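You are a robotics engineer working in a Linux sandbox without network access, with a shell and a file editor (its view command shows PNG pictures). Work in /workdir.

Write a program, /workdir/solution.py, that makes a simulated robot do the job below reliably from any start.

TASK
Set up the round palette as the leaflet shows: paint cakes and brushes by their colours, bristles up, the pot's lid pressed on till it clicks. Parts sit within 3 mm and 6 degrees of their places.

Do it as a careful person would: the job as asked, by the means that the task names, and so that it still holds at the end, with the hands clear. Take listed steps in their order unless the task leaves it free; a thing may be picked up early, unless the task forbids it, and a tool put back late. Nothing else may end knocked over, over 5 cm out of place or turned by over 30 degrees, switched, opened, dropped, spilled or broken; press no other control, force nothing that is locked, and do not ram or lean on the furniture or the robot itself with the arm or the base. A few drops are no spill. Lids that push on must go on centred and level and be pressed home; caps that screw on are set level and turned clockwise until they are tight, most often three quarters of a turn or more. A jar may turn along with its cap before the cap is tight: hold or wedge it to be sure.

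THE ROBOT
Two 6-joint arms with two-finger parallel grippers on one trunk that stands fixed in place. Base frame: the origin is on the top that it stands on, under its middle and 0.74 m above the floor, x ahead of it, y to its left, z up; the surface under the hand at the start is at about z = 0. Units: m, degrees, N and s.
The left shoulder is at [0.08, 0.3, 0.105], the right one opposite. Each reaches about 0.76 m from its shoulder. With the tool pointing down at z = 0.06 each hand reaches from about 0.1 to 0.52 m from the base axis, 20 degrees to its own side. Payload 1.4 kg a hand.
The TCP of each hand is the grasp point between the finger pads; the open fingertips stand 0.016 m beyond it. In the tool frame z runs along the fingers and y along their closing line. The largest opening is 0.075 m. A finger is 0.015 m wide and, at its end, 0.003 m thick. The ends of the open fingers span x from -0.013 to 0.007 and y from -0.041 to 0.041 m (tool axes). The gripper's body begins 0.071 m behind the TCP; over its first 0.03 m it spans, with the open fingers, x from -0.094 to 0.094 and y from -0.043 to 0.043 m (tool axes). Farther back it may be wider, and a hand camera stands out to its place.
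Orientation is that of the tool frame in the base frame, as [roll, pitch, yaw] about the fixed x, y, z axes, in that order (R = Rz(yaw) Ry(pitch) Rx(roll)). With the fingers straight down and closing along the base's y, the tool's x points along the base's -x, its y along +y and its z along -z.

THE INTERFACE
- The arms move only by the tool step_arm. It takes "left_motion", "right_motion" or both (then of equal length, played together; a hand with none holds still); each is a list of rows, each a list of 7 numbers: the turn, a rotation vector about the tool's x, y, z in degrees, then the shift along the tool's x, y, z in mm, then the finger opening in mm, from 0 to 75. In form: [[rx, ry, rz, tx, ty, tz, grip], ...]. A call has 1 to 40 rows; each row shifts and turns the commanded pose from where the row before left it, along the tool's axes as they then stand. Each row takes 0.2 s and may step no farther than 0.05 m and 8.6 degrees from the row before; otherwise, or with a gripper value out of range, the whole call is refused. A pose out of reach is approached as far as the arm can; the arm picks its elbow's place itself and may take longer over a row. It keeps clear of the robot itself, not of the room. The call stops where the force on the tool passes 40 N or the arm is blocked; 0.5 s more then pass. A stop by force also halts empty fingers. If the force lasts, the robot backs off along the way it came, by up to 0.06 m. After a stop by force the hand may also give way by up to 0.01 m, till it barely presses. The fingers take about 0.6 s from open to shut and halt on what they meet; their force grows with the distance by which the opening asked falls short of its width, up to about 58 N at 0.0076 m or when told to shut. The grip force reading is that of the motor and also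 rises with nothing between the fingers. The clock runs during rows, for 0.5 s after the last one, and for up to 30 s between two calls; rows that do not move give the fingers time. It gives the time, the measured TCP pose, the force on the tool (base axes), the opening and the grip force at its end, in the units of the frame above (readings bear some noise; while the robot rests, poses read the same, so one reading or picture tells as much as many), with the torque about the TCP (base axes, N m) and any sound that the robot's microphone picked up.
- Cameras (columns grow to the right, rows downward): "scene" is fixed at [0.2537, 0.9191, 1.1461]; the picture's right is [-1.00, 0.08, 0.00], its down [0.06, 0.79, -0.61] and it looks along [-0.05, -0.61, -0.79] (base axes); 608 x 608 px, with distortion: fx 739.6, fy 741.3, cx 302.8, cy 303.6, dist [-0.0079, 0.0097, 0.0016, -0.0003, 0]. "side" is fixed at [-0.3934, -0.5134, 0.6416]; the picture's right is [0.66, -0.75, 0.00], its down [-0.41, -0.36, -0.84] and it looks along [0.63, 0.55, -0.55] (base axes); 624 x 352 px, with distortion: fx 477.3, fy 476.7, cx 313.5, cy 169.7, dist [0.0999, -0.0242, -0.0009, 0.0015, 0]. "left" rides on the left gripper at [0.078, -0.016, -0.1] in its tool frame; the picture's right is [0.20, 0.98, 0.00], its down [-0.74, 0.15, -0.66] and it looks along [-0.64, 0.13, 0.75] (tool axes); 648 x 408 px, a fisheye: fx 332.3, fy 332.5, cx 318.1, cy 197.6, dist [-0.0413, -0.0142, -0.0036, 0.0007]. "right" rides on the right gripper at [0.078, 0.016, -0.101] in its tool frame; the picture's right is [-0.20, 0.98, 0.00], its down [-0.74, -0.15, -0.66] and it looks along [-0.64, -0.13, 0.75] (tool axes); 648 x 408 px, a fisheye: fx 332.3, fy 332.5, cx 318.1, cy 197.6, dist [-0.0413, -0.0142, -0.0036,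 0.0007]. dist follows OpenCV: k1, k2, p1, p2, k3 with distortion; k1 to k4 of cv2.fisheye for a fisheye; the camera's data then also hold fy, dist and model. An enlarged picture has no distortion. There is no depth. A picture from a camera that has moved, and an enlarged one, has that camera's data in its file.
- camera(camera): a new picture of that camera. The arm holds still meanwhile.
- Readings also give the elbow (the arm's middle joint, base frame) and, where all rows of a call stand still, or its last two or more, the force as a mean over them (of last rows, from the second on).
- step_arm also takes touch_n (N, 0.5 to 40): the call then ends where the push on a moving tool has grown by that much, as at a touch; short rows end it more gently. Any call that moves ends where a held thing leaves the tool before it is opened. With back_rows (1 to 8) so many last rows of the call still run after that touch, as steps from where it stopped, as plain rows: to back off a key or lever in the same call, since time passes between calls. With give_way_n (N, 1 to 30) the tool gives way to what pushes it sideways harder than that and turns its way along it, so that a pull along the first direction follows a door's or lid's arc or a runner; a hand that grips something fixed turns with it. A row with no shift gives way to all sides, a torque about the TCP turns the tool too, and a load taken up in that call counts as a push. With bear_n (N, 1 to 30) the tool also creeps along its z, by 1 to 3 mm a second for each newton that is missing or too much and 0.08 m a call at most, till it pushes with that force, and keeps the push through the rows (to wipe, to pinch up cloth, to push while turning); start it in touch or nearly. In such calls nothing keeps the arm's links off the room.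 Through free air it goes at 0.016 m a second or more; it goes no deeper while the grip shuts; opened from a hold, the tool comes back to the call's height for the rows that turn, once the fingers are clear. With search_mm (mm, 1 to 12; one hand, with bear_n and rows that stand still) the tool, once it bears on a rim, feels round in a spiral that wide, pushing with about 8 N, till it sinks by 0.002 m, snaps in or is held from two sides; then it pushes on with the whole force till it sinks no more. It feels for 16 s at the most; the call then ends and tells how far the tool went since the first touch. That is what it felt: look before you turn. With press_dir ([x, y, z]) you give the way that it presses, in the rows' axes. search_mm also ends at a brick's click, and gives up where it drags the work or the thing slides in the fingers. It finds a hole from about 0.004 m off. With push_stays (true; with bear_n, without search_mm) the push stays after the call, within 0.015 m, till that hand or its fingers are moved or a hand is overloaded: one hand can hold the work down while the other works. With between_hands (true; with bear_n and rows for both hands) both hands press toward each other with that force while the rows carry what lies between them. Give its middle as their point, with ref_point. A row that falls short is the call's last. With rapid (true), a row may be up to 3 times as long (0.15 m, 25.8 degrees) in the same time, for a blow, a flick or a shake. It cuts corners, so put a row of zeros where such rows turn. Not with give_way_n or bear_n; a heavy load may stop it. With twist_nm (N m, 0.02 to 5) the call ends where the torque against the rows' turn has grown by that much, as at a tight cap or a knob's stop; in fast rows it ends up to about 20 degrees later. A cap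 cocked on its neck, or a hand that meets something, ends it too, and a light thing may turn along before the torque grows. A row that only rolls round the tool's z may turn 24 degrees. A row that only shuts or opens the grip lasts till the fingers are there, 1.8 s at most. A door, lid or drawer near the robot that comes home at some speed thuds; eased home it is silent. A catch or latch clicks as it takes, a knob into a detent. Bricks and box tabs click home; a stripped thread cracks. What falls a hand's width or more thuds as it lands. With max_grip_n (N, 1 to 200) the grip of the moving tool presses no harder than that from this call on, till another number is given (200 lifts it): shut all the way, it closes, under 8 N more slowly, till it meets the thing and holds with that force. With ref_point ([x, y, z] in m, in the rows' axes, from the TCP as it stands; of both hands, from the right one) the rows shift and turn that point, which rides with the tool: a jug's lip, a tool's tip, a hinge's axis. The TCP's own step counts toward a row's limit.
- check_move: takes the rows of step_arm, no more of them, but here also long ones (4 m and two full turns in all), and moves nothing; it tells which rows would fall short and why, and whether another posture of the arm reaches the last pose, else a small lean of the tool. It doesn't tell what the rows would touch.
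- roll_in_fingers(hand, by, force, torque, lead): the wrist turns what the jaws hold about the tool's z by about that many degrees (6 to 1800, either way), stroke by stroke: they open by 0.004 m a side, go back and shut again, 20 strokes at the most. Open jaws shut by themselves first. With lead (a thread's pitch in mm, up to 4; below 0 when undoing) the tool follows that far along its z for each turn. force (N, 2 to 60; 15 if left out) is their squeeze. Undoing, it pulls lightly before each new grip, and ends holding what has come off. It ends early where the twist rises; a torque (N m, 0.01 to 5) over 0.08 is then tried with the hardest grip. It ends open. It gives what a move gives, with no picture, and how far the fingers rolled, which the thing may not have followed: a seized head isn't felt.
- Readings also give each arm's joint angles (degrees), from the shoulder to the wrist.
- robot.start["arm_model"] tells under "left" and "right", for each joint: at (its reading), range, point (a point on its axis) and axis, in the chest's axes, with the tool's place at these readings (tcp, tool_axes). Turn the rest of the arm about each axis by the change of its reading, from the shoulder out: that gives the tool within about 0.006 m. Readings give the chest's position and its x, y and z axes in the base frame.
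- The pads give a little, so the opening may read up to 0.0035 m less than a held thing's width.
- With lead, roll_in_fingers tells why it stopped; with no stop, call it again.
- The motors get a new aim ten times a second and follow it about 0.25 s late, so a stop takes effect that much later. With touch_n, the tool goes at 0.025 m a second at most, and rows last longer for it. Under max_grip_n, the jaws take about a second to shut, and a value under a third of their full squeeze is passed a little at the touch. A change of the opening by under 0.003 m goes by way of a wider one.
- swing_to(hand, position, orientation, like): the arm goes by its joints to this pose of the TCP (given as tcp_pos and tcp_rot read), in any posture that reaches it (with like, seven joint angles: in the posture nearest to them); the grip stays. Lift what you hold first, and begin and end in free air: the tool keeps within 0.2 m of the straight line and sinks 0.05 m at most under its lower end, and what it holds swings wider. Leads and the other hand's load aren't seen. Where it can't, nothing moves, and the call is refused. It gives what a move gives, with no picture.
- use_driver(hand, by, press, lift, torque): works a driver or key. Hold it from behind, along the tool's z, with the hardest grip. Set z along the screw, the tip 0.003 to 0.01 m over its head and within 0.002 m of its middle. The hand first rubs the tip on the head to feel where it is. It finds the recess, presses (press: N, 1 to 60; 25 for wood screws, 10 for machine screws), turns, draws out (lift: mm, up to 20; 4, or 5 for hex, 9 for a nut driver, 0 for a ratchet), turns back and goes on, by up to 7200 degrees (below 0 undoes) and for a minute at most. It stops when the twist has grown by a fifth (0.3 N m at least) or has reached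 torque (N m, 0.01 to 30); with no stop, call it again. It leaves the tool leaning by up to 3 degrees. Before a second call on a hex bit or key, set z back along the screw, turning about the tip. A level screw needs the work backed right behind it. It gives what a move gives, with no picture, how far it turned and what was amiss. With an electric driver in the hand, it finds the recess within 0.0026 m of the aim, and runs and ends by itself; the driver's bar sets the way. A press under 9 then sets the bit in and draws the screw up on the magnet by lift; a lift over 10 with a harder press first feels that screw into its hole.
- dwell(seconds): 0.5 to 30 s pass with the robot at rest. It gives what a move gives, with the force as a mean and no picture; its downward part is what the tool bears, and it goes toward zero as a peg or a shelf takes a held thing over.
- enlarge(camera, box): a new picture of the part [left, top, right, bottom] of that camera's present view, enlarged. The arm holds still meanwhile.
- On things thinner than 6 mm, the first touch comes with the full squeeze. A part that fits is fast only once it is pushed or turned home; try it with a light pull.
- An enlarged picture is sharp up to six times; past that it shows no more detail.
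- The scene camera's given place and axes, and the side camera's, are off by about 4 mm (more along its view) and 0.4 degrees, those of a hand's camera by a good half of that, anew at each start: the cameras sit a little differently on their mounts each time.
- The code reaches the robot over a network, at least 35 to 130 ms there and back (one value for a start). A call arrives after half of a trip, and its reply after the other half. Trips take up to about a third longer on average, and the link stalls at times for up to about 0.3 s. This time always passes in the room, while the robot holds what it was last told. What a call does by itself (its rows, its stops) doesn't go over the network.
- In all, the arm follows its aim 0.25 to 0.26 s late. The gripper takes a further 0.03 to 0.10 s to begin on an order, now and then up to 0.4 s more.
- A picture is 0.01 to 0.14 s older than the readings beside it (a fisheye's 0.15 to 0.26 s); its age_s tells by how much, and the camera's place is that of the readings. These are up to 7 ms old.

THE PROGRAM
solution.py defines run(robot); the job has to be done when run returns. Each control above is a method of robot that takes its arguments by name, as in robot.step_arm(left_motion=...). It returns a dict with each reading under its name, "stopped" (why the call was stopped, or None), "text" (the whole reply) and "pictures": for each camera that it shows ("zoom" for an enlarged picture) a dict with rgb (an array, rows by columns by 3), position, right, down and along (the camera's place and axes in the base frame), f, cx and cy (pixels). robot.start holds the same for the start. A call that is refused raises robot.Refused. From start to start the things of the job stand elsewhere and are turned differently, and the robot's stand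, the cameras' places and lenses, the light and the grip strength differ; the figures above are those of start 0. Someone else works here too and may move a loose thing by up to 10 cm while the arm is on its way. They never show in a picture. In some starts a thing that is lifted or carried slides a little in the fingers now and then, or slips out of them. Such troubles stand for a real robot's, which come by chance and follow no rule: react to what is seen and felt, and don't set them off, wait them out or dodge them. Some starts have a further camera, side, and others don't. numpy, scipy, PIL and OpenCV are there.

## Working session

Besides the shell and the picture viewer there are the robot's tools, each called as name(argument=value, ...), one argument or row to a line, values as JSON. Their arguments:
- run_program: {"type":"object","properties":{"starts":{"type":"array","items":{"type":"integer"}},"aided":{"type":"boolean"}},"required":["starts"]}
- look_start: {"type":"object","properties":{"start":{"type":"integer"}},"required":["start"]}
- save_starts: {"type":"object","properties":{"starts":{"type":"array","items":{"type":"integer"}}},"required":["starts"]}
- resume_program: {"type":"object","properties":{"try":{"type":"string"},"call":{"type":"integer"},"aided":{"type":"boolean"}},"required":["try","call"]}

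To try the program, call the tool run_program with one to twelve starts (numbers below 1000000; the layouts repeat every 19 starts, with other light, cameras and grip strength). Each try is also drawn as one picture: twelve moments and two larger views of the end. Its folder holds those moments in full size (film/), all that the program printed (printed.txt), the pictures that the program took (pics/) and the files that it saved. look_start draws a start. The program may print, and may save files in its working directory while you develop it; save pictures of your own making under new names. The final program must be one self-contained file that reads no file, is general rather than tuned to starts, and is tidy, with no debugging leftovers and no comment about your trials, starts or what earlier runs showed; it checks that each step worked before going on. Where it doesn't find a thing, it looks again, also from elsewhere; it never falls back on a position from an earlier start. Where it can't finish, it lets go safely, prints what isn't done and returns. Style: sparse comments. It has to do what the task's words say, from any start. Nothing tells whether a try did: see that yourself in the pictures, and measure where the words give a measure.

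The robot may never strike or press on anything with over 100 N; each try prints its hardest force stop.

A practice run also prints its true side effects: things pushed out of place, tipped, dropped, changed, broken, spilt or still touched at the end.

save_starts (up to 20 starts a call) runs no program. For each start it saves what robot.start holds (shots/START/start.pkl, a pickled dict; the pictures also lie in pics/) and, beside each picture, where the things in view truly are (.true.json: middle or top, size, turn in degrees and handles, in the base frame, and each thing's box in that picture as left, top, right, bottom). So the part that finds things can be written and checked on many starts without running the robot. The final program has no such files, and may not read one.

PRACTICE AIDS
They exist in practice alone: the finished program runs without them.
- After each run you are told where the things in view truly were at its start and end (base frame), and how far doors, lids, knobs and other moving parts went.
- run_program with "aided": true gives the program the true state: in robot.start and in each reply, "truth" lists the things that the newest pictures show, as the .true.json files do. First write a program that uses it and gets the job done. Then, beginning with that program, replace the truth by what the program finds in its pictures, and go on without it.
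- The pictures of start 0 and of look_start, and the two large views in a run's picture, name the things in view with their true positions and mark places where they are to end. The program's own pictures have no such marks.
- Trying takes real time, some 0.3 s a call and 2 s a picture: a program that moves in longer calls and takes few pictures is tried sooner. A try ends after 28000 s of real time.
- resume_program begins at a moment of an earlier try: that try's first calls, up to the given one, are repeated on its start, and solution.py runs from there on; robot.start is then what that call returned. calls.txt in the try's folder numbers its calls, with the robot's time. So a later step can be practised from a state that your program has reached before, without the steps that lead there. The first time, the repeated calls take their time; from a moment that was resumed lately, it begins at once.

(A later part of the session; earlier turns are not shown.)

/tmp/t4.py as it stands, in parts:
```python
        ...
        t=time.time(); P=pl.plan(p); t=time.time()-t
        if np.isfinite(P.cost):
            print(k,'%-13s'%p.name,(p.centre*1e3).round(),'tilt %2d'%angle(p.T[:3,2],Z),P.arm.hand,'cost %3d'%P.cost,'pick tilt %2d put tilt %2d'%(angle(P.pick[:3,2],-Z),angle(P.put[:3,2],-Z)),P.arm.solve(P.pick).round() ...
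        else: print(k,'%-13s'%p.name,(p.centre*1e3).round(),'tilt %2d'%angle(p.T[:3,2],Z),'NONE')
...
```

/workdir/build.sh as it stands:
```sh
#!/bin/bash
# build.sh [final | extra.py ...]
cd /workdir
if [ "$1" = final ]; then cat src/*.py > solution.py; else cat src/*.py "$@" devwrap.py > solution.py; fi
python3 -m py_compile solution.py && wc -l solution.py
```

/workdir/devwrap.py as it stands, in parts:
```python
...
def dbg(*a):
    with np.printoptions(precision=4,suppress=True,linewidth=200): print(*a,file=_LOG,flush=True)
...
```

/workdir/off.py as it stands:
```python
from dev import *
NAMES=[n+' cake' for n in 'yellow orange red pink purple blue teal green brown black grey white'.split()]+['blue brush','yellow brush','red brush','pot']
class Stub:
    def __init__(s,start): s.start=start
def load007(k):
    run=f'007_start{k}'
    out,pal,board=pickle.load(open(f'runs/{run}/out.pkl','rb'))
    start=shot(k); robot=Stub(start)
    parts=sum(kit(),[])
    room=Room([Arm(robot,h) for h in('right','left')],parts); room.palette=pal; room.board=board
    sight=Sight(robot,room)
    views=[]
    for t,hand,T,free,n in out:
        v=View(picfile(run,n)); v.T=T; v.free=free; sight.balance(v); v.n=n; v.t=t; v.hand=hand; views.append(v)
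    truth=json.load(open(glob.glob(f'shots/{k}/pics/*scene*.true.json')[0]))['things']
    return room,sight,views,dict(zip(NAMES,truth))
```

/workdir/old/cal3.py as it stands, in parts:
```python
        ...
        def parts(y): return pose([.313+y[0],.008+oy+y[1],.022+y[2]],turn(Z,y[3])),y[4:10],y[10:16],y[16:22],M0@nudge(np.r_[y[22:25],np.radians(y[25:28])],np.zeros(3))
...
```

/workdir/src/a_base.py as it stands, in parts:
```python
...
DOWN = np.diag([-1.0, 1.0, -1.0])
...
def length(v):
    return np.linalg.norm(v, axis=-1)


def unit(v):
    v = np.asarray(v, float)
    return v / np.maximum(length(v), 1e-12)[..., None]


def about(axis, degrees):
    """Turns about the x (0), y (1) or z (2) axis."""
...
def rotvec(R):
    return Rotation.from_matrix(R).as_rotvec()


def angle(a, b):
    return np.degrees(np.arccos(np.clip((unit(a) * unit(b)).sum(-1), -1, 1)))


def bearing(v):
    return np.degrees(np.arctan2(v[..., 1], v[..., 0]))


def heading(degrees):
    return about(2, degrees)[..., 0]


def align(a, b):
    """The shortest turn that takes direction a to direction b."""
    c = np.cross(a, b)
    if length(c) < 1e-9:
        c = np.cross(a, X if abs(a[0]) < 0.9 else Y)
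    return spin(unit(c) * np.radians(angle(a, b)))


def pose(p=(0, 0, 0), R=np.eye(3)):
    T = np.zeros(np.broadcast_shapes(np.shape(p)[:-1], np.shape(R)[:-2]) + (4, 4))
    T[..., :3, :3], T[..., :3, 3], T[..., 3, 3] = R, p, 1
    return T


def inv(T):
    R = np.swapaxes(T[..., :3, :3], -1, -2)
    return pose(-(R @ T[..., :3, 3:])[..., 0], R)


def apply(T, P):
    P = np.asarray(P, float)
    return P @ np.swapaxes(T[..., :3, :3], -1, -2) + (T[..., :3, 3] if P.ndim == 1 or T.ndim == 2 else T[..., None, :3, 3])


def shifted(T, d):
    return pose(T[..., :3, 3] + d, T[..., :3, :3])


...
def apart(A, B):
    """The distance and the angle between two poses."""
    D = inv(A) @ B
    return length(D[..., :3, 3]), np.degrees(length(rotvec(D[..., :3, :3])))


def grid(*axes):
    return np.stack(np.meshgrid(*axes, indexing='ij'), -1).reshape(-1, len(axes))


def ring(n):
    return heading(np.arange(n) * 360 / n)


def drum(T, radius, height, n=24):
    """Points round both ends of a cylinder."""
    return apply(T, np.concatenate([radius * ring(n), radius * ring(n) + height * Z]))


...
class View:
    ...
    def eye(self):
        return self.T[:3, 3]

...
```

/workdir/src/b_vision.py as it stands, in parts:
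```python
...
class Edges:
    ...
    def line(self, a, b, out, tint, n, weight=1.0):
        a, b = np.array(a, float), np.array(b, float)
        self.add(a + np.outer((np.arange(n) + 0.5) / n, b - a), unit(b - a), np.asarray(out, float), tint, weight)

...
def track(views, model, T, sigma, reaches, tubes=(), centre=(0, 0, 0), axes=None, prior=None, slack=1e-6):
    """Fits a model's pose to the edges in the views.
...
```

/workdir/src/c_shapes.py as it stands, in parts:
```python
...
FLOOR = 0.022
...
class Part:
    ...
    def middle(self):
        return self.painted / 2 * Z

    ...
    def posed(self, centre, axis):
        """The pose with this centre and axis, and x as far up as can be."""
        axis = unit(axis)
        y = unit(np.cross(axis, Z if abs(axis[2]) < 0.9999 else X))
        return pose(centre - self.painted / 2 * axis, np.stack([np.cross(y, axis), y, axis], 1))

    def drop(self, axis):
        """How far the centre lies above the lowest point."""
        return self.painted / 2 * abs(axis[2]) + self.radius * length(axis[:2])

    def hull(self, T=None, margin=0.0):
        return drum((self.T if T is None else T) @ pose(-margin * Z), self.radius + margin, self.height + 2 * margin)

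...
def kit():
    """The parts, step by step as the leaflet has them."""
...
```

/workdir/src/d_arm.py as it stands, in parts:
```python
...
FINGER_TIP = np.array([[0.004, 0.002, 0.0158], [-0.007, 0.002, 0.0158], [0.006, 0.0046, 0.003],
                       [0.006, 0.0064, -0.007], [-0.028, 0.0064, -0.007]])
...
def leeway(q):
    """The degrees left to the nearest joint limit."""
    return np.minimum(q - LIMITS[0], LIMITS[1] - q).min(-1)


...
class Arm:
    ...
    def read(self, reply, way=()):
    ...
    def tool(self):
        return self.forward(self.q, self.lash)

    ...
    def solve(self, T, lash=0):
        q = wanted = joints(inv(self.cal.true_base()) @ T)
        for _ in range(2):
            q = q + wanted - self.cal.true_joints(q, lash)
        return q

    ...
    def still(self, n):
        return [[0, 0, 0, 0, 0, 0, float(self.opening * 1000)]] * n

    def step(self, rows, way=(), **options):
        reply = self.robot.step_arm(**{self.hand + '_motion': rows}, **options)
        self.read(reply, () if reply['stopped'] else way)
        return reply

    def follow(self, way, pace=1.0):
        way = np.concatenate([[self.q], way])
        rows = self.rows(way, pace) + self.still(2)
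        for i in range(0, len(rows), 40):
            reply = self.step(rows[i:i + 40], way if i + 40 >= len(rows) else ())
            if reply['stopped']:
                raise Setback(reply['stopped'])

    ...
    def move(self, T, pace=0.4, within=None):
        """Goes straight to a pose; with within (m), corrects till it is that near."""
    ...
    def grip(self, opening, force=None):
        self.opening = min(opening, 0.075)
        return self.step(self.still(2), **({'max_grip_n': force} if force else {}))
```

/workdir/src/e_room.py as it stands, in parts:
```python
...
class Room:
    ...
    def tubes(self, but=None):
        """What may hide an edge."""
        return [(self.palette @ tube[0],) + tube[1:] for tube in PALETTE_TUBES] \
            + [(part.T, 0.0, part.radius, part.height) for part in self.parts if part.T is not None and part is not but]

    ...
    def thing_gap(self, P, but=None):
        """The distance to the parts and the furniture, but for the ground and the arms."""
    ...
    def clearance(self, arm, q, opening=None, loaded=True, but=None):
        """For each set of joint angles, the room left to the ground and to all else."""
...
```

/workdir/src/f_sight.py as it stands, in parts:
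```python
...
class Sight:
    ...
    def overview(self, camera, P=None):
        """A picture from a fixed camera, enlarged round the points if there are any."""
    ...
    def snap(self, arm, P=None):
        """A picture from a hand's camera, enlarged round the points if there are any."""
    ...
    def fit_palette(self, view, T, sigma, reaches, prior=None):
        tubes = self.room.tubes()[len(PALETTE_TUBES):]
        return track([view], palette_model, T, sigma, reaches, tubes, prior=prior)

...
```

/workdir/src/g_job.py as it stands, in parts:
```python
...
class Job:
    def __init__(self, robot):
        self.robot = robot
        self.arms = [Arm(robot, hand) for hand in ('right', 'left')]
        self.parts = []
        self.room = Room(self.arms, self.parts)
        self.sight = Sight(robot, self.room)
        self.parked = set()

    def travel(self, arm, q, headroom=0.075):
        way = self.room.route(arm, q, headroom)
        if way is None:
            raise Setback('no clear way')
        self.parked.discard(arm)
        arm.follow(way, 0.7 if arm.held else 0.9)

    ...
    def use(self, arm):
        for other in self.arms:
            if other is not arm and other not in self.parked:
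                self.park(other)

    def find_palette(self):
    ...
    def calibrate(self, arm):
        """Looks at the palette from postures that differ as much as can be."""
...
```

```bash
cd /workdir && cat > src/f_plan.py <<'E'


# Choosing how to move a part

class Plan:
    """An arm, its opening, its poses at the pick and at the release, and whether the part is then in its seat."""

    def __init__(self, cost=np.inf, arm=None, opening=None, pick=None, put=None, final=False):
        self.cost, self.arm, self.opening, self.pick, self.put, self.final = cost, arm, opening, pick, put, final


def upward(T):
    """The way up that keeps a thing midway between the fingers."""
    y = T[..., :3, 1]
    return unit(Z - y * y[..., 2:])


def cheapest(plans):
    return min(plans, key=lambda plan: plan.cost, default=Plan())


class Planner:
    """Weighs ways to take and set down a part. Costs are in degrees of tilt, or their like."""
    HOVER = 0.04
    PLAY = 0.008
    DETOUR = 25
    YAWS = pose(R=about(2, np.arange(0, 360, 10)))

    def __init__(self, room):
        self.room = room
        self.spurned = []

    @staticmethod
    def grasps(part, tilts, hold=None):
        """Tool poses in a part's frame, with the fingers above the height hold, or else on its middle."""
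        R = about(1, tilts) @ DOWN
        pad = np.array([-0.0015, 0, 0.008 if hold is None else 0.0113])
        lowest = ((FINGER_TIP[:2] * [1, 0, 1] - pad) @ R[:, 2, :].T).min(0)
        return pose(np.outer(0 * tilts + part.middle[2] if hold is None else hold - lowest, Z) - R @ pad, R)

    def strain(self, arm, T, opening, part, rise):
        """The cost of each tool pose by its room to move and to rise; infinite where it has none."""
        cost = np.full(len(T), np.inf)
        left = np.flatnonzero(T[:, 2, 2] < -0.25)
        gap, free = np.full((2, len(T)), np.inf)
        for height in (0, rise / 2, rise):
            if len(left):
                q = arm.solve(shifted(T[left], height * upward(T[left])))
                free[left] = np.minimum(free[left], leeway(q) + (3 if height else 0))
                q, left = q[free[left] > 2], left[free[left] > 2]
            if len(left):
                ground, other = self.room.clearance(arm, q, opening, False, part)
                gap[left] = np.minimum(gap[left], other)
                left = left[(ground > 0.0003) & (other > 0.001)]
        cost[left] = 40 * np.exp(-gap[left] / 0.005) + 20 * np.exp(-free[left] / 6)
        for who, old in self.spurned:
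            if who is arm:
                shift, turn = apart(old, T)
                cost += 25 * (shift < 0.02) * np.exp(-(turn / 35) ** 2)
        return cost

    def best(self, arm, part, T, grasps, opening, rise=HOVER):
        """For each grasp on the part at pose T, the cost and the tool's pose at the best turn about its axis."""
        poses = T @ self.YAWS @ grasps[:, None]
        cost = np.degrees(np.arcsin(np.abs(poses[..., 2, 1]).clip(0, 1)))
        cost[cost > 45] = np.inf
        cost[cost < np.inf] += self.strain(arm, poses[cost < np.inf], opening, part, rise)
        cost += 0.4 * angle(poses[..., :3, 2], -Z)
        i, k = np.arange(len(grasps)), cost.argmin(1)
        return cost[i, k], poses[i, k]

    def takings(self, arm, part, T, grasps):
        """The cost, tool pose and opening for each grasp; the fingers open less where it is tight."""
        costs, picks = self.best(arm, part, T, grasps, 2 * part.radius + 0.014)
        openings = np.full(len(grasps), 2 * part.radius + 0.014)
        for play, extra in ((0.009, 12), (0.005, 35)):
            if costs.min() > extra:
                cost, pick = self.best(arm, part, T, grasps, 2 * part.radius + play)
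                k = cost + extra < costs
                costs[k], picks[k], openings[k] = cost[k] + extra, pick[k], 2 * part.radius + play
        return costs, picks, openings

    def direct(self, arm, part, T):
        """The best plan that takes the part from pose T to its seat."""
        tilts = np.arange(-72, -47.0, 4) if part.slim else np.arange(-30, 31.0, 6)
        grasps = self.grasps(part, tilts, part.hold)
        costs, puts = self.best(arm, part, self.room.palette @ part.seat, grasps, 2 * part.radius + self.PLAY, part.depth + 0.02)
        costs += 0.2 * np.abs(tilts + 64) - 33 if part.slim else 0.7 * np.abs(tilts)
        keep = costs < np.inf
        if not keep.any():
            return Plan()
        taking, picks, openings = self.takings(arm, part, T, grasps[keep])
        k = (taking + costs[keep]).argmin()
        return Plan(taking[k] + costs[keep][k], arm, openings[k], picks[k], puts[keep][k], True)

    def spots(self, part, arms):
        """Free and level places within easy reach of the arms, the best first."""
        room = self.room
        P = apply(room.board, grid(np.arange(-0.22, 0.15, 0.01), np.arange(-0.5, 0.5, 0.01), [0]))
        P[:, 2] = room.level(P)
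        reach = part.height / 2 if part.slim else part.radius
        level = (room.level(P[:, None] + (reach + 0.012) * ring(12)) == P[:, 2:]).all(1) & (P[:, 2] < FLOOR)
        gap = np.minimum(room.thing_gap(P + 0.008 * Z, part), length((P - room.palette[:3, 3])[:, :2]) - 0.12) - reach
        cost = 40 * np.exp(-gap.clip(0) / 0.015) + 20 * length(P - part.centre)
        for arm in arms:
            cost += 0.1 * ((np.abs(length((P - arm.base[:3, 3])[:, :2]) - 0.32) - 0.08).clip(0) * 100) ** 2
        found = []
        for spot in P[np.argsort(cost)][(level & (gap > 0.01))[np.argsort(cost)]]:
            if all(length(spot - other) > 0.04 for other in found):
                found.append(spot)
                if len(found) == 2:
                    break
        return found

    def laid(self, part, spot):
        """The pose of a part that rests on a spot in the way that it is best taken from."""
        return part.posed(spot + part.radius * Z, X) if part.slim else pose(spot)

    def aside(self, arm, part, spot, grasps, tilts):
        """For each grasp, the cost and the tool's pose to set the part down on a spot as upright as can be."""
        leans = np.array([-42, -30, -18, 0, 18, 30.0])
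        rest = tilts[:, None] - np.where(leans == 0, tilts.clip(-18, 18)[:, None], leans)
        if part.slim:
            rest = np.full((len(tilts), 1), 90.0) * np.sign(tilts)[:, None]
        R = about(1, -rest.ravel())
        drops = np.array([part.drop(axis) for axis in R[:, :, 2]]) + 0.001
        held = pose(np.outer(drops, Z) - R @ part.middle, R) @ np.repeat(grasps, rest.shape[1], 0)
        cost, poses = self.best(arm, part, pose(spot), held, 2 * part.radius + self.PLAY)
        cost = cost.reshape(rest.shape) + (0 if part.slim else 1.5 * np.abs(rest))
        i, k = np.arange(len(tilts)), cost.argmin(1)
        return cost[i, k], poses.reshape(rest.shape + (4, 4))[i, k]

    def detours(self, part):
        """Plans that first take the part to a free spot."""
        tilt = angle(part.T[:3, 2], Z)
        tilts = np.arange(-180, 180, 6.0)
        tilts = tilts[np.abs(np.abs(tilts) - tilt) < 50]
        holds = [None] if tilt > 60 else [part.hold, part.height - 0.0045]
        for arm, (extra, hold) in itertools.product(self.room.arms, zip((0, 25), holds)):
            grasps = self.grasps(part, tilts, hold)
            taking, picks, openings = self.takings(arm, part, part.T, grasps)
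            keep = np.argsort(taking + 0.7 * np.abs(tilts))[:min(5, (taking < np.inf).sum())]
            for second in self.room.arms if len(keep) else ():
                for spot in self.spots(part, {arm, second}):
                    onward = self.direct(second, part, self.laid(part, spot)).cost
                    if onward < np.inf:
                        putting, puts = self.aside(arm, part, spot, grasps[keep], tilts[keep])
                        k = (taking[keep] + putting).argmin()
                        yield Plan(taking[keep[k]] + putting[k] + onward + extra + self.DETOUR,
                                   arm, openings[keep[k]], picks[keep[k]], puts[k])
            if hold == part.hold and len(keep) and taking[keep].min() < 25:
                holds = holds[:1]

    def plan(self, part):
        plan = cheapest(self.direct(arm, part, part.T) for arm in self.room.arms)
        return plan if plan.cost < self.DETOUR + 8 else cheapest([plan, *self.detours(part)])
E
sed -i "s/P.arm.hand,'cost/P.arm.hand,'' if P.final else 'STAGE %s'%(P.put[:3,3]*1e3).round(),'op %d'%(P.opening*1e3),'cost/; s/if np.isfinite(P.cost):/if P.cost<25: pass\n        elif np.isfinite(P.cost):/" /tmp/t4.py; python3 /tmp/t4.py 0 8 17
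```

```text
0 pink cake     [164. 434.  16.] tilt 46 left  op 44 cost  31 pick tilt 41 put tilt  5 [ 83. -30. 152.  52.  41.  81.] [ -29.   35.   77.   66.    6. -100.] 0.4s
0 red cake      [ 226. -178.   20.] tilt  0 left  op 44 cost  29 pick tilt 17 put tilt 17 [-71.  48.  57.  57.  -0.  -1.] [-33.  22.  95.  50.  13.  46.] 0.5s
0 teal cake     [294. 263.  20.] tilt  0 left  op 44 cost  27 pick tilt 11 put tilt 11 [ -8.  -5. 128.  56. -12. -88.] [-54.  48.  54.  68.   7.  35.] 0.4s
0 blue cake     [244. 225.  20.] tilt  0 left  op 44 cost  28 pick tilt 11 put tilt 11 [-22. -16. 138.  46.  -2. -12.] [-48.  50.  50.  68.   0.   2.] 0.4s
0 brown cake    [161. 257.  14.] tilt 34 left STAGE [291. 285.  40.] op 44 cost  80 pick tilt  7 put tilt 29 [-15. -16. 142.  62.   2. -15.] [-35.  -5. 140.  48. -30.  84.] 14.1s
8 pink cake     [186. 200.  20.] tilt  0 right  op 44 cost  32 pick tilt 17 put tilt 17 [76. 51. 51. 60. -1. -4.] [ 21.  16. 103.  42.   4.  11.] 0.2s
8 red cake      [ 149. -319.    8.] tilt  0 right  op 39 cost  28 pick tilt  0 put tilt  0 [-24. -31. 150.  61.  -0.  26.] [ 34.  28.  87.  64.   0. -56.] 0.4s
8 purple cake   [264. 265.  15.] tilt 90 left STAGE [205.  44.  29.] op 44 cost  79 pick tilt 36 put tilt 42 [ 27.   8. 136.  54.  32. -58.] [-47.  -5. 136.  26.  37.  56.] 3.2s
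8 pot           [407.  28.  40.] tilt  0 right  op 64 cost  28 pick tilt 17 put tilt 17 [43. 39. 65. 58.  1.  3.] [ 22.   2. 114.  47.  -5. -17.] 0.3s
8 blue brush    [ 264. -552.   28.] tilt 90 right  op 26 cost  26 pick tilt 20 put tilt 72 [-36.  30.  91.  68.  19. -33.] [-19. -22. 155.  -1. -63. -38.] 0.2s
8 yellow brush  [ 264. -598.   28.] tilt 90 right  op 26 cost  29 pick tilt 20 put tilt 72 [-41.  36.  82.  69.  19. -38.] [-22. -31. 158.  10. -65. -44.] 0.2s
8 red brush     [ 264. -506.   28.] tilt 90 right  op 26 cost  25 pick tilt 17 put tilt 72 [-34.  29.  92.  73.  10. -32.] [ 55. -42. 161.  23.  67.  49.] 0.2s
17 pink cake     [162. 266.  15.] tilt 37 left STAGE [135. -21.  30.] op 44 cost  96 pick tilt 10 put tilt 29 [-11. -13. 141.  63.   2. -11.] [-55.  18. 116.  48.  30. -85.] 10.7s
17 red cake      [ 142. -310.    8.] tilt  0 right  op 44 cost  26 pick tilt  5 put tilt  5 [-25. -26. 149.  62.  -3.  25.] [ 49.  35.  78.  67.   6. -91.] 0.5s
17 teal cake     [306. 154.  20.] tilt  0 left STAGE [132. -21.  24.] op 44 cost  33 pick tilt  0 put tilt  0 [-38.  10. 114.  55.  -0.  62.] [-76.  25.  97.  58.   0.  -6.] 12.5s
17 purple cake   [266. 359.  14.] tilt 34 left  op 44 cost  37 pick tilt  3 put tilt 29 [ 30.  -3. 130.  54.   4. -60.] [-47.  47.  57.  49.  16.  29.] 6.0s
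17 brown cake    [133. 181.   8.] tilt  0 right  op 44 cost  35 pick tilt 17 put tilt 17 [ 80.  44.  65.  56. -11. -38.] [ 37. -15. 135.  41.   2.   7.] 12.2s
17 pot           [403. 164.  40.] tilt  0 left  op 64 cost  28 pick tilt 17 put tilt 17 [-22.  14. 102.  46.  -1.  -2.] [-53.  38.  64.  59.  -1.  -3.] 0.3s
```

```bash
cd /workdir && python3 - <<'E'
s=open('src/f_plan.py').read()
a=s.index("    def direct(self"); b=s.index("    def spots(self")
s=s[:a]+'''    def direct(self, arm, part):
        """The best plan that takes the part straight to its seat, and the least that setting it in would cost."""
        tilts = np.arange(-72, -47.0, 4) if part.slim else np.arange(-30, 31.0, 6)
        grasps = self.grasps(part, tilts, part.hold)
        costs, puts = self.best(arm, part, self.room.palette @ part.seat, grasps, 2 * part.radius + self.PLAY, part.depth + 0.02)
        costs += 0.2 * np.abs(tilts + 64) - 26 if part.slim else 0.7 * np.abs(tilts)
        keep = costs < np.inf
        if not keep.any():
            return Plan(), np.inf
        taking, picks, openings = self.takings(arm, part, grasps[keep])
        k = (taking + costs[keep]).argmin()
        return Plan(taking[k] + costs[keep][k], arm, openings[k], picks[k], puts[keep][k], True), costs.min()

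'''+s[b:]
s=s.replace("def takings(self, arm, part, T, grasps):","def takings(self, arm, part, grasps):").replace("self.best(arm, part, T, grasps, 2 * part.radius + 0.014)","self.best(arm, part, part.T, grasps, 2 * part.radius + 0.014)").replace("self.best(arm, part, T, grasps, 2 * part.radius + play)","self.best(arm, part, part.T, grasps, 2 * part.radius + play)")
s=s.replace('''"""Free and level places within easy reach of the arms, the best first."""''','''"""The best few free and level places within easy reach of the arms, with their costs."""''')
s=s.replace('''        for spot in P[np.argsort(cost)][(level & (gap > 0.01))[np.argsort(cost)]]:
            if all(length(spot - other) > 0.04 for other in found):
                found.append(spot)
                if len(found) == 2:
                    break
        return found
''','''        cost[~level | (gap < 0.01)] = np.inf
        while len(found) < 3 and cost.min() < np.inf:
            found.append((cost.min(), P[cost.argmin()]))
            cost[length(P - found[-1][1]) < 0.04] = np.inf
        return found
''')
a=s.index("    def laid(self"); b=s.index("    def aside(self")
s=s[:a]+s[b:]
a=s.index("    def detours(self")
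s=s[:a]+'''    def detour(self, arm, second, part, hold, most):
        """The best plan, if it costs less than most, that leaves the part on a free spot for the second arm."""
        tilts = np.arange(-180, 180, 6.0)
        tilts = tilts[np.abs(np.abs(tilts) - angle(part.T[:3, 2], Z)) < 45]
        grasps = self.grasps(part, tilts, hold)
        taking, picks, openings = self.takings(arm, part, grasps)
        keep = np.argsort(taking + 0.7 * np.abs(tilts))[:6]
        keep = keep[taking[keep] < most]
        plan = Plan()
        for extra, spot in self.spots(part, {arm, second}) if len(keep) else ():
            if extra + taking[keep].min() < min(most, plan.cost):
                putting, puts = self.aside(arm, part, spot, grasps[keep], tilts[keep])
                k = (taking[keep] + putting).argmin()
                plan = cheapest([plan, Plan(taking[keep[k]] + putting[k] + extra, arm, openings[keep[k]], picks[keep[k]], puts[k])])
        return plan

    def plan(self, part):
        arms = self.room.arms
        plans, seating = zip(*(self.direct(arm, part) for arm in arms))
        best = cheapest(plans)
        tipped = angle(part.T[:3, 2], Z) > 60
        for extra, hold in [(0, None)] if tipped else [(0, part.hold), (30, part.height - 0.0045)]:
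            extra += self.DETOUR + min(seating)
            for arm in sorted(arms, key=lambda arm: length(arm.base[:3, 3] - part.centre)):
                if extra < best.cost:
                    plan = self.detour(arm, arms[np.argmin(seating)], part, hold, best.cost - extra)
                    plan.cost += extra
                    best = cheapest([best, plan])
        return best
'''
open('src/f_plan.py','w').write(s)
E
sed -i "s/if P.cost<25/if P.cost<35/" /tmp/t4.py; (python3 /tmp/t4.py 0 1 2 3 4 5 6 7 8 9 > /tmp/o1 2>&1 &  python3 /tmp/t4.py 10 11 12 14 15 16 17 18 > /tmp/o2 2>&1; wait); cat /tmp/o1 /tmp/o2 | cut -c1-135
```

```text
0 brown cake    [161. 257.  14.] tilt 34 left STAGE [281. 246.  40.] op 44 cost  82 pick tilt  7 put tilt 29 [-15. -16. 142.  62.   2. 
1 pink cake     [250. 279.   8.] tilt  0 left STAGE [132. -73.  24.] op 44 cost  37 pick tilt  0 put tilt  0 [ -2.  -4. 133.  52.   0. 
1 blue cake     [162.  30.  15.] tilt 37 right STAGE [137.   6.  25.] op 44 cost  53 pick tilt  7 put tilt 29 [ 70.  19. 102.  56.   7.
1 yellow brush  [ 264. -598.   28.] tilt 90 right  op 26 cost  36 pick tilt 20 put tilt 72 [-41.  36.  82.  69.  19. -38.] [-22. -31. 1
2 yellow brush  [ 264. -598.   28.] tilt 90 right  op 26 cost  36 pick tilt 20 put tilt 72 [-41.  36.  82.  69.  19. -38.] [-22. -31. 1
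3 black cake    [161. 348.  14.] tilt 34 left STAGE [262. 409.  44.] op 44 cost 134 pick tilt 32 put tilt 29 [ 19.  13. 128.  72.  -1. 
4 pink cake     [154. 338.  15.] tilt 90 left STAGE [220.  77.  36.] op 44 cost 237 pick tilt 31 put tilt 29 [ 16.  10. 132.  69.   1. 
4 teal cake     [328. 162.  20.] tilt  0 left STAGE [234.  79.  36.] op 44 cost  36 pick tilt  0 put tilt  0 [-19.  11. 113.  56.   0. 
4 purple cake   [247. 285.  20.] tilt  0 left STAGE [204.  89.  36.] op 44 cost  35 pick tilt  0 put tilt  0 [-11.  -7. 132.  55.  -0. 
5 orange cake   [ 153. -436.   15.] tilt 90 right STAGE [ 120. -522.   21.] op 44 cost  86 pick tilt 42 put tilt 29 [-87. -28. 153.  52
5 pot           [450.  21.  40.] tilt  0 right  op 64 cost  36 pick tilt 23 put tilt 23 [39. 39. 65. 51. -0. -1.] [ 21.  -3. 120.  40. 
5 yellow brush  [ 264. -598.   28.] tilt 90 right  op 26 cost  36 pick tilt 20 put tilt 72 [-41.  36.  82.  69.  19. -38.] [-22. -31. 1
6 teal cake     [320. 167.  20.] tilt  0 left STAGE [214.  79.  36.] op 44 cost  36 pick tilt  0 put tilt  0 [-35.   8. 117.  55.  -0. 
6 purple cake   [307. 345.  20.] tilt  0 left STAGE [204.  79.  36.] op 44 cost  37 pick tilt  0 put tilt  0 [ 20.   1. 124.  54.   0. 
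6 brown cake    [148. 196.   8.] tilt  0 left  op 44 cost  36 pick tilt 17 put tilt 17 [-55. -34. 150.  55. -16. -64.] [-68.  45.  59. 
7 orange cake   [ 163. -308.   15.] tilt 38 right STAGE [ 112. -522.   32.] op 44 cost 164 pick tilt 34 put tilt 29 [-10.  13. 129.  72
7 teal cake     [294. 163.  20.] tilt  0 left STAGE [132.  69.  24.] op 44 cost  36 pick tilt  0 put tilt  0 [-37.   8. 116.  55.  -0. 
7 purple cake   [249. 381.   8.] tilt  0 left STAGE [132.  89.  24.] op 44 cost  37 pick tilt  0 put tilt  0 [ 24.  -0. 129.  51.   0. 
8 purple cake   [264. 265.  15.] tilt 90 left STAGE [235.  84.  29.] op 44 cost  81 pick tilt 36 put tilt 42 [ 27.   8. 136.  54.  32. 
8 yellow brush  [ 264. -598.   28.] tilt 90 right  op 26 cost  36 pick tilt 20 put tilt 72 [-41.  36.  82.  69.  19. -38.] [-22. -31. 1
9 orange cake   [ 160. -182.   14.] tilt 32 left  op 44 cost  41 pick tilt 21 put tilt 11 [-81.  43.  67.  62. -20. -98.] [-34.   8. 11
10 purple cake   [270. 332.  20.] tilt  0 left STAGE [132.  79.  24.] op 44 cost  36 pick tilt  0 put tilt  0 [ 11.  -0. 126.  54.   0.
11 pink cake     [177. 265.   8.] tilt  0 left STAGE [234. -11.  36.] op 44 cost  38 pick tilt  0 put tilt  0 [-32. -25. 148.  58.  -0.
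11 purple cake   [277. 266.  15.] tilt 90 left STAGE [267.  47.  29.] op 44 cost  83 pick tilt 36 put tilt 42 [ 25.  11. 133.  54.  32.
11 yellow brush  [ 264. -598.   28.] tilt 90 right  op 26 cost  36 pick tilt 20 put tilt 72 [-41.  36.  82.  69.  19. -38.] [-22. -31. 
12 teal cake     [335. 134.  20.] tilt  0 right  op 44 cost  35 pick tilt 17 put tilt 17 [58. 50. 52. 59. -1. -2.] [ 19.   6. 115.  52.
12 purple cake   [326. 368.   8.] tilt  0 left STAGE [132.  89.  24.] op 44 cost  37 pick tilt  0 put tilt  0 [ 23.   5. 123.  52.   0.
14 pink cake     [132. 205.   8.] tilt  0 left STAGE [122.  39.  24.] op 44 cost  35 pick tilt  0 put tilt  0 [-42. -23. 147.  57.   0.
14 purple cake   [318. 232.  20.] tilt  0 left STAGE [132.  29.  24.] op 44 cost  35 pick tilt  0 put tilt  0 [ -6.   2. 123.  54.   0.
14 black cake    [156. 114.  15.] tilt 90 left STAGE [135.  90.  22.] op 44 cost  94 pick tilt 36 put tilt 29 [-81. -15. 144.  45. -36.
14 yellow brush  [ 264. -598.   28.] tilt 90 right  op 26 cost  36 pick tilt 20 put tilt 72 [-41.  36.  82.  69.  19. -38.] [-22. -31. 
15 pink cake     [163. 190.  15.] tilt 39 right  op 44 cost  52 pick tilt 16 put tilt 23 [79. 48. 57. 67. 15. 87.] [  4.  26.  98.  59.
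15 yellow brush  [ 264. -598.   28.] tilt 90 right  op 26 cost  36 pick tilt 20 put tilt 72 [-41.  36.  82.  69.  19. -38.] [-22. -31. 
16 purple cake   [418. 316.  20.] tilt  0 left STAGE [204.  69.  36.] op 44 cost  38 pick tilt  0 put tilt  0 [  9.  21. 100.  59.   0.
17 pink cake     [162. 266.  15.] tilt 37 left STAGE [221.  87.  42.] op 44 cost 101 pick tilt 10 put tilt 29 [-11. -13. 141.  63.   2.
17 teal cake     [306. 154.  20.] tilt  0 left STAGE [224.  89.  36.] op 44 cost  36 pick tilt  0 put tilt  0 [-38.  10. 114.  55.  -0.
17 purple cake   [266. 359.  14.] tilt 34 left  op 44 cost  37 pick tilt  3 put tilt 29 [ 30.  -3. 130.  54.   4. -60.] [-47.  47.  57.
17 brown cake    [133. 181.   8.] tilt  0 right  op 44 cost  35 pick tilt 17 put tilt 17 [ 80.  44.  65.  56. -11. -38.] [ 37. -15. 135
18 purple cake   [330. 319.  20.] tilt  0 left STAGE [234.  79.  36.] op 44 cost  37 pick tilt  0 put tilt  0 [ 13.   3. 122.  54.   0.
```

```bash
cd /workdir && sed -i 's/HOVER = 0.04/HOVER = 0.03/' src/f_plan.py && python3 - <<'E'
s=open('src/g_job.py').read()
s=s.replace("self.parts = []\n","self.steps = kit()\n        self.parts = sum(self.steps, [])\n").replace("        self.parked = set()\n","        self.planner = Planner(self.room)\n        self.parked = set()\n")
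open('src/g_job.py','w').write(s)
E
cat > ex2.py <<'E'


NAMES=[n+' cake' for n in 'yellow orange red pink purple blue teal green brown black grey white'.split()]+['blue brush','yellow brush','red brush','pot']
def aim(put, grasp, seat):
    R = align((put @ grasp)[:3, 2], seat[:3, 2]) @ put[:3, :3]
    return pose(seat[:3, 3] - R @ grasp[:3, 3], R)
def near_truth(c):
    L=[t for t in REC.truth if 'centre' in t]
    t=min(L,key=lambda t:length(np.array(t['centre'])-c)); return t['name'],t['centre'],t['tilt']
def run(robot):
    job=Job(robot); job.find_palette(); room=job.room; sight=job.sight
    dbg('palette',room.palette[:3,3],bearing(room.palette[:3,0]))
    tr=dict(zip(NAMES,robot.start['truth']))
    vs=[sight.overview('scene',drum(shifted(room.palette,d*Y),.2,0)) for d in(-.3,.3)]
    for p in job.parts:
        t=tr.get(p.name)
        if t is None: continue
        c=np.array(t['centre'])
        if p.slim: p.T=p.posed(c-.0225*X,X); continue
        ax=unit(Z*np.cos(np.radians(t['tilt']))+(-X if c[0]<.2 else Y)*np.sin(np.radians(t['tilt'])))
        p.T=p.posed(c,ax)
        f=track(vs,p.model,p.T,[.01,.01,1e-4,.01,.01,.01],(24,16,10,5,3,2),centre=p.middle,axes=np.eye(3))
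        dbg(p.name,'%.2f'%f.share,(f.T[:3,3]-p.T[:3,3])*1e3)
        if f.share>.5: p.T=f.T
    for arm in job.arms: job.calibrate(arm)
    out=[]; done=0
    for part in job.parts[:12]:
        if angle(part.T[:3,2],Z)>5: continue
        plan=cheapest(job.planner.direct(a,part)[0] for a in job.arms)
        if plan.cost>30: continue
        arm=plan.arm
        dbg('=====',part.name,arm.hand,plan.cost,'call',REC.n)
        job.use(arm); arm.opening=plan.opening
        job.travel(arm,arm.solve(shifted(plan.pick,.03*Z)))
        v=sight.snap(arm); out.append(('hover',part.name,REC.n,v.T,v.free,arm.tool,part.T))
        f=track([v],part.model,part.T,[.01,.01,1e-4,.01,.01,.01],(16,10,5,3,2),room.tubes(part),part.middle,np.eye(3))
        d=f.T[:3,3]-part.T[:3,3]; dbg('hover fit %.2f'%f.share,d*1e3)
        if f.share<.5: continue
        part.T=f.T; pick=shifted(plan.pick,d)
        arm.move(shifted(pick,.014*Z),.4); dbg(' err',(arm.tool-pick)[:3,3]*1e3,arm.force)
        arm.move(pick,.3,.0007); dbg(' err',(arm.tool-pick)[:3,3]*1e3,arm.force)
        r=arm.grip(0,25); r=arm.step(arm.still(3)); dbg(' width',arm.width,r[arm.hand+'_finger_force'],(arm.tool-pick)[:3,3]*1e3,arm.force)
        arm.held=part; arm.grasp=inv(arm.tool)@part.T; arm.grasp[1,3]=0
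        arm.move(shifted(arm.tool,.03*Z),.4)
        def inhand(tag,zoom):
            part.T=arm.tool@arm.grasp
            v=sight.snap(arm,part.hull(margin=.008) if zoom else None); out.append((tag,part.name,REC.n,v.T,v.free,arm.tool,part.T))
            for sig in([.003,.003,.003,3,3,.01],[.003,.003,1e-4,.01,.01,.01]):
                f=track([v],part.model,part.T,sig,(16,10,5,3,2) if zoom else (6,4,2,2),(),part.middle,arm.tool[:3,:3])
                dbg('  inhand',tag,zoom,'%.2f'%f.share,(inv(arm.tool)@f.T-arm.grasp)[:3,3]*1e3,np.degrees(rotvec((inv(arm.tool)@f.T@inv(arm.grasp))[:3,:3])),'w',arm.width)
            return v,f
        inhand('lift',False); inhand('lift',True)
        seen=room.palette
        job.travel(arm,arm.solve(shifted(aim(plan.put,arm.grasp,seen@part.seat),.025*Z)),.05)
        for k in range(6):
            v,f=inhand('seat%d'%k,False); arm.grasp=inv(arm.tool)@f.T; part.T=f.T
            g=sight.fit_palette(v,seen,[.003]*3+[.5]*3,(6,4,2,2),room.palette); seen=g.T
            e=(inv(seen@part.seat)@part.T)
            dbg('  palette %.2f %d'%(g.share,g.count),((seen-room.palette)@part.seat)[:3,3]*1e3,np.degrees(rotvec((seen@inv(room.palette))[:3,:3])),'ERR',e[:3,3]*1e3,'tilt %.1f'%angle(e[:3,2],Z),'lash %.1f'%arm.lash)
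            if k and length(e[:2,3])<.0003: break
            arm.move(shifted(aim(plan.put,arm.grasp,seen@part.seat),.010*Z),.3)
        off=[0,0,.001,.002,.0015,0,.003,.001][done%8]*heading(100*done); done+=1
        goal=shifted(aim(plan.put,arm.grasp,seen@part.seat),off)
        if off.any(): arm.move(shifted(goal,.01*Z),.3,.0003)
        dbg(' offset',off*1e3,arm.force)
        for h in(.005,.002,0,-.002,-.004):
            arm.follow(arm.line(shifted(arm.tool,0*Z),shifted(arm.tool,-(.005 if h==.005 else .003 if h==.002 else .002)*Z)),.2); dbg('  down',h,(arm.tool-goal)[:3,3]*1e3,arm.force)
        if (arm.tool-goal)[2,3]>.004:
            r=arm.step(arm.still(4),bear_n=6,search_mm=4,press_dir=[float(x) for x in -arm.tool[2,:3]]); dbg('  search',(arm.tool-goal)[:3,3]*1e3,arm.force,r['text'][-500:] if done<6 else r['stopped'],r['t'])
        v,f=inhand('down',False); dbg('  truth',near_truth(part.centre))
        arm.grip(.038); arm.held=None
        arm.move(shifted(arm.tool,.03*Z),.4); part.T=seen@part.seat
        v=sight.snap(arm); out.append(('after',part.name,REC.n,v.T,v.free,arm.tool,part.T)); dbg('  truth',near_truth(part.centre))
        g=sight.fit_palette(v,seen,[.003]*3+[.5]*3,(6,4,2,2),room.palette)
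        f=track([v],part.model,part.T,[.003,.003,1e-4,5,5,.01],(8,5,3,2),room.tubes(part),part.middle,np.eye(3)); e=inv(g.T@part.seat)@f.T
        dbg('  after %.2f'%f.share,e[:3,3]*1e3,'tilt %.1f'%angle(e[:3,2],Z),'palette',((g.T-room.palette)@part.seat)[:3,3]*1e3)
        part.T=room.palette@part.seat
        _pickle.dump((out,room.palette,room.board),open('out.pkl','wb'))
        if done>=7: break
E
./build.sh ex2.py
```

```text
1428 solution.py
```

run_program(
  starts=[18,15],
  aided=true,
)

```text
start 18: the program ran to its end; ended at 381 s after 251 calls; force stops 0; side effects: none; picture: runs/008_start18/film.png
truly, at the start (base frame, m): paint cake middle [0.295, -0.343, 0.02], turned -90.0 degrees; paint cake middle [0.241, -0.325, 0.02], turned 145.0 degrees; paint cake middle [0.238, -0.264, 0.02], turned 138.0 degrees; paint cake middle [0.179, 0.26, 0.02], turned 9.0 degrees; paint cake middle [0.33, 0.319, 0.02], turned -159.0 degrees; paint cake middle [0.226, 0.094, 0.02], turned -90.0 degrees; paint cake middle [0.293, 0.14, 0.02], turned 165.0 degrees; paint cake middle [0.317, -0.255, 0.02], turned -8.0 degrees; paint cake middle [0.152, 0.12, 0.008], turned 179.0 degrees; paint cake middle [0.183, 0.187, 0.02], turned 175.0 degrees; paint cake middle [0.319, 0.073, 0.02], turned 131.0 degrees; paint cake middle [0.297, 0.228, 0.02], turned -90.0 degrees; round brush middle [0.287, -0.452, 0.028], turned -90.0 degrees; round brush middle [0.287, -0.498, 0.028], turned -90.0 degrees; round brush middle [0.287, -0.406, 0.028], turned -90.0 degrees; rinsing pot middle [0.406, 0.171, 0.04], turned 154.0 degrees
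truly, at the end (base frame, m): paint cake middle [0.295, -0.343, 0.02], turned -90.0 degrees; paint cake middle [0.241, -0.325, 0.02], turned 145.0 degrees; paint cake middle [0.238, -0.264, 0.02], turned 138.0 degrees; paint cake middle [0.179, 0.26, 0.02], turned 9.0 degrees; paint cake middle [0.33, 0.319, 0.02], turned -159.0 degrees; paint cake middle [0.386, -0.162, 0.032], turned 100.0 degrees; paint cake middle [0.342, -0.186, 0.032], turned -75.0 degrees; paint cake middle [0.292, -0.187, 0.032], turned 52.0 degrees; paint cake middle [0.152, 0.12, 0.008], turned 179.0 degrees; paint cake middle [0.222, -0.118, 0.032], turned 85.0 degrees; paint cake middle [0.223, -0.066, 0.032], turned 120.0 degrees; paint cake middle [0.248, -0.023, 0.032], turned -110.0 degrees; round brush middle [0.287, -0.452, 0.028], turned -90.0 degrees; round brush middle [0.287, -0.498, 0.028], turned -90.0 degrees; round brush middle [0.287, -0.406, 0.028], turned -90.0 degrees; rinsing pot middle [0.406, 0.171, 0.04], turned 154.0 degrees
calls 251 t 381.3 real 371 cpu 19

start 15: the program ran to its end; ended at 383 s after 254 calls; force stops 0; side effects: none; picture: runs/008_start15/film.png
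truly, at the start (base frame, m): paint cake middle [0.295, -0.443, 0.02], turned -90.0 degrees; paint cake middle [0.229, -0.443, 0.02], turned -90.0 degrees; paint cake middle [0.226, -0.378, 0.02], turned -90.0 degrees; paint cake middle [0.163, 0.19, 0.015], turned 129.0 degrees; paint cake middle [0.308, 0.219, 0.02], turned 56.0 degrees; paint cake middle [0.189, -0.028, 0.02], turned 35.0 degrees; paint cake middle [0.245, 0.054, 0.02], turned 126.0 degrees; paint cake middle [0.344, -0.42, 0.02], turned -94.0 degrees; paint cake middle [0.178, 0.043, 0.02], turned 7.0 degrees; paint cake middle [0.182, 0.091, 0.02], turned 15.0 degrees; paint cake middle [0.339, -0.001, 0.02], turned 98.0 degrees; paint cake middle [0.254, 0.135, 0.02], turned -95.0 degrees; round brush middle [0.287, -0.552, 0.028], turned -90.0 degrees; round brush middle [0.287, -0.598, 0.028], turned -90.0 degrees; round brush middle [0.287, -0.506, 0.028], turned -90.0 degrees; rinsing pot middle [0.381, 0.058, 0.04], turned -173.0 degrees
truly, at the end (base frame, m): paint cake middle [0.295, -0.443, 0.02], turned -90.0 degrees; paint cake middle [0.229, -0.443, 0.02], turned -90.0 degrees; paint cake middle [0.226, -0.378, 0.02], turned -90.0 degrees; paint cake middle [0.163, 0.19, 0.015], turned 129.0 degrees; paint cake middle [0.308, 0.219, 0.02], turned 56.0 degrees; paint cake middle [0.387, -0.261, 0.032], turned 65.0 degrees; paint cake middle [0.342, -0.287, 0.032], turned -124.0 degrees; paint cake middle [0.344, -0.42, 0.02], turned -94.0 degrees; paint cake middle [0.248, -0.261, 0.032], turned 47.0 degrees; paint cake middle [0.222, -0.217, 0.032], turned -5.0 degrees; paint cake middle [0.222, -0.167, 0.032], turned -172.0 degrees; paint cake middle [0.247, -0.123, 0.032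], turned -145.0 degrees; round brush middle [0.287, -0.552, 0.028], turned -90.0 degrees; round brush middle [0.287, -0.598, 0.028], turned -90.0 degrees; round brush middle [0.287, -0.506, 0.028], turned -90.0 degrees; rinsing pot middle [0.381, 0.058, 0.04], turned -173.0 degrees
calls 254 t 383.0 real 362 cpu 20
```

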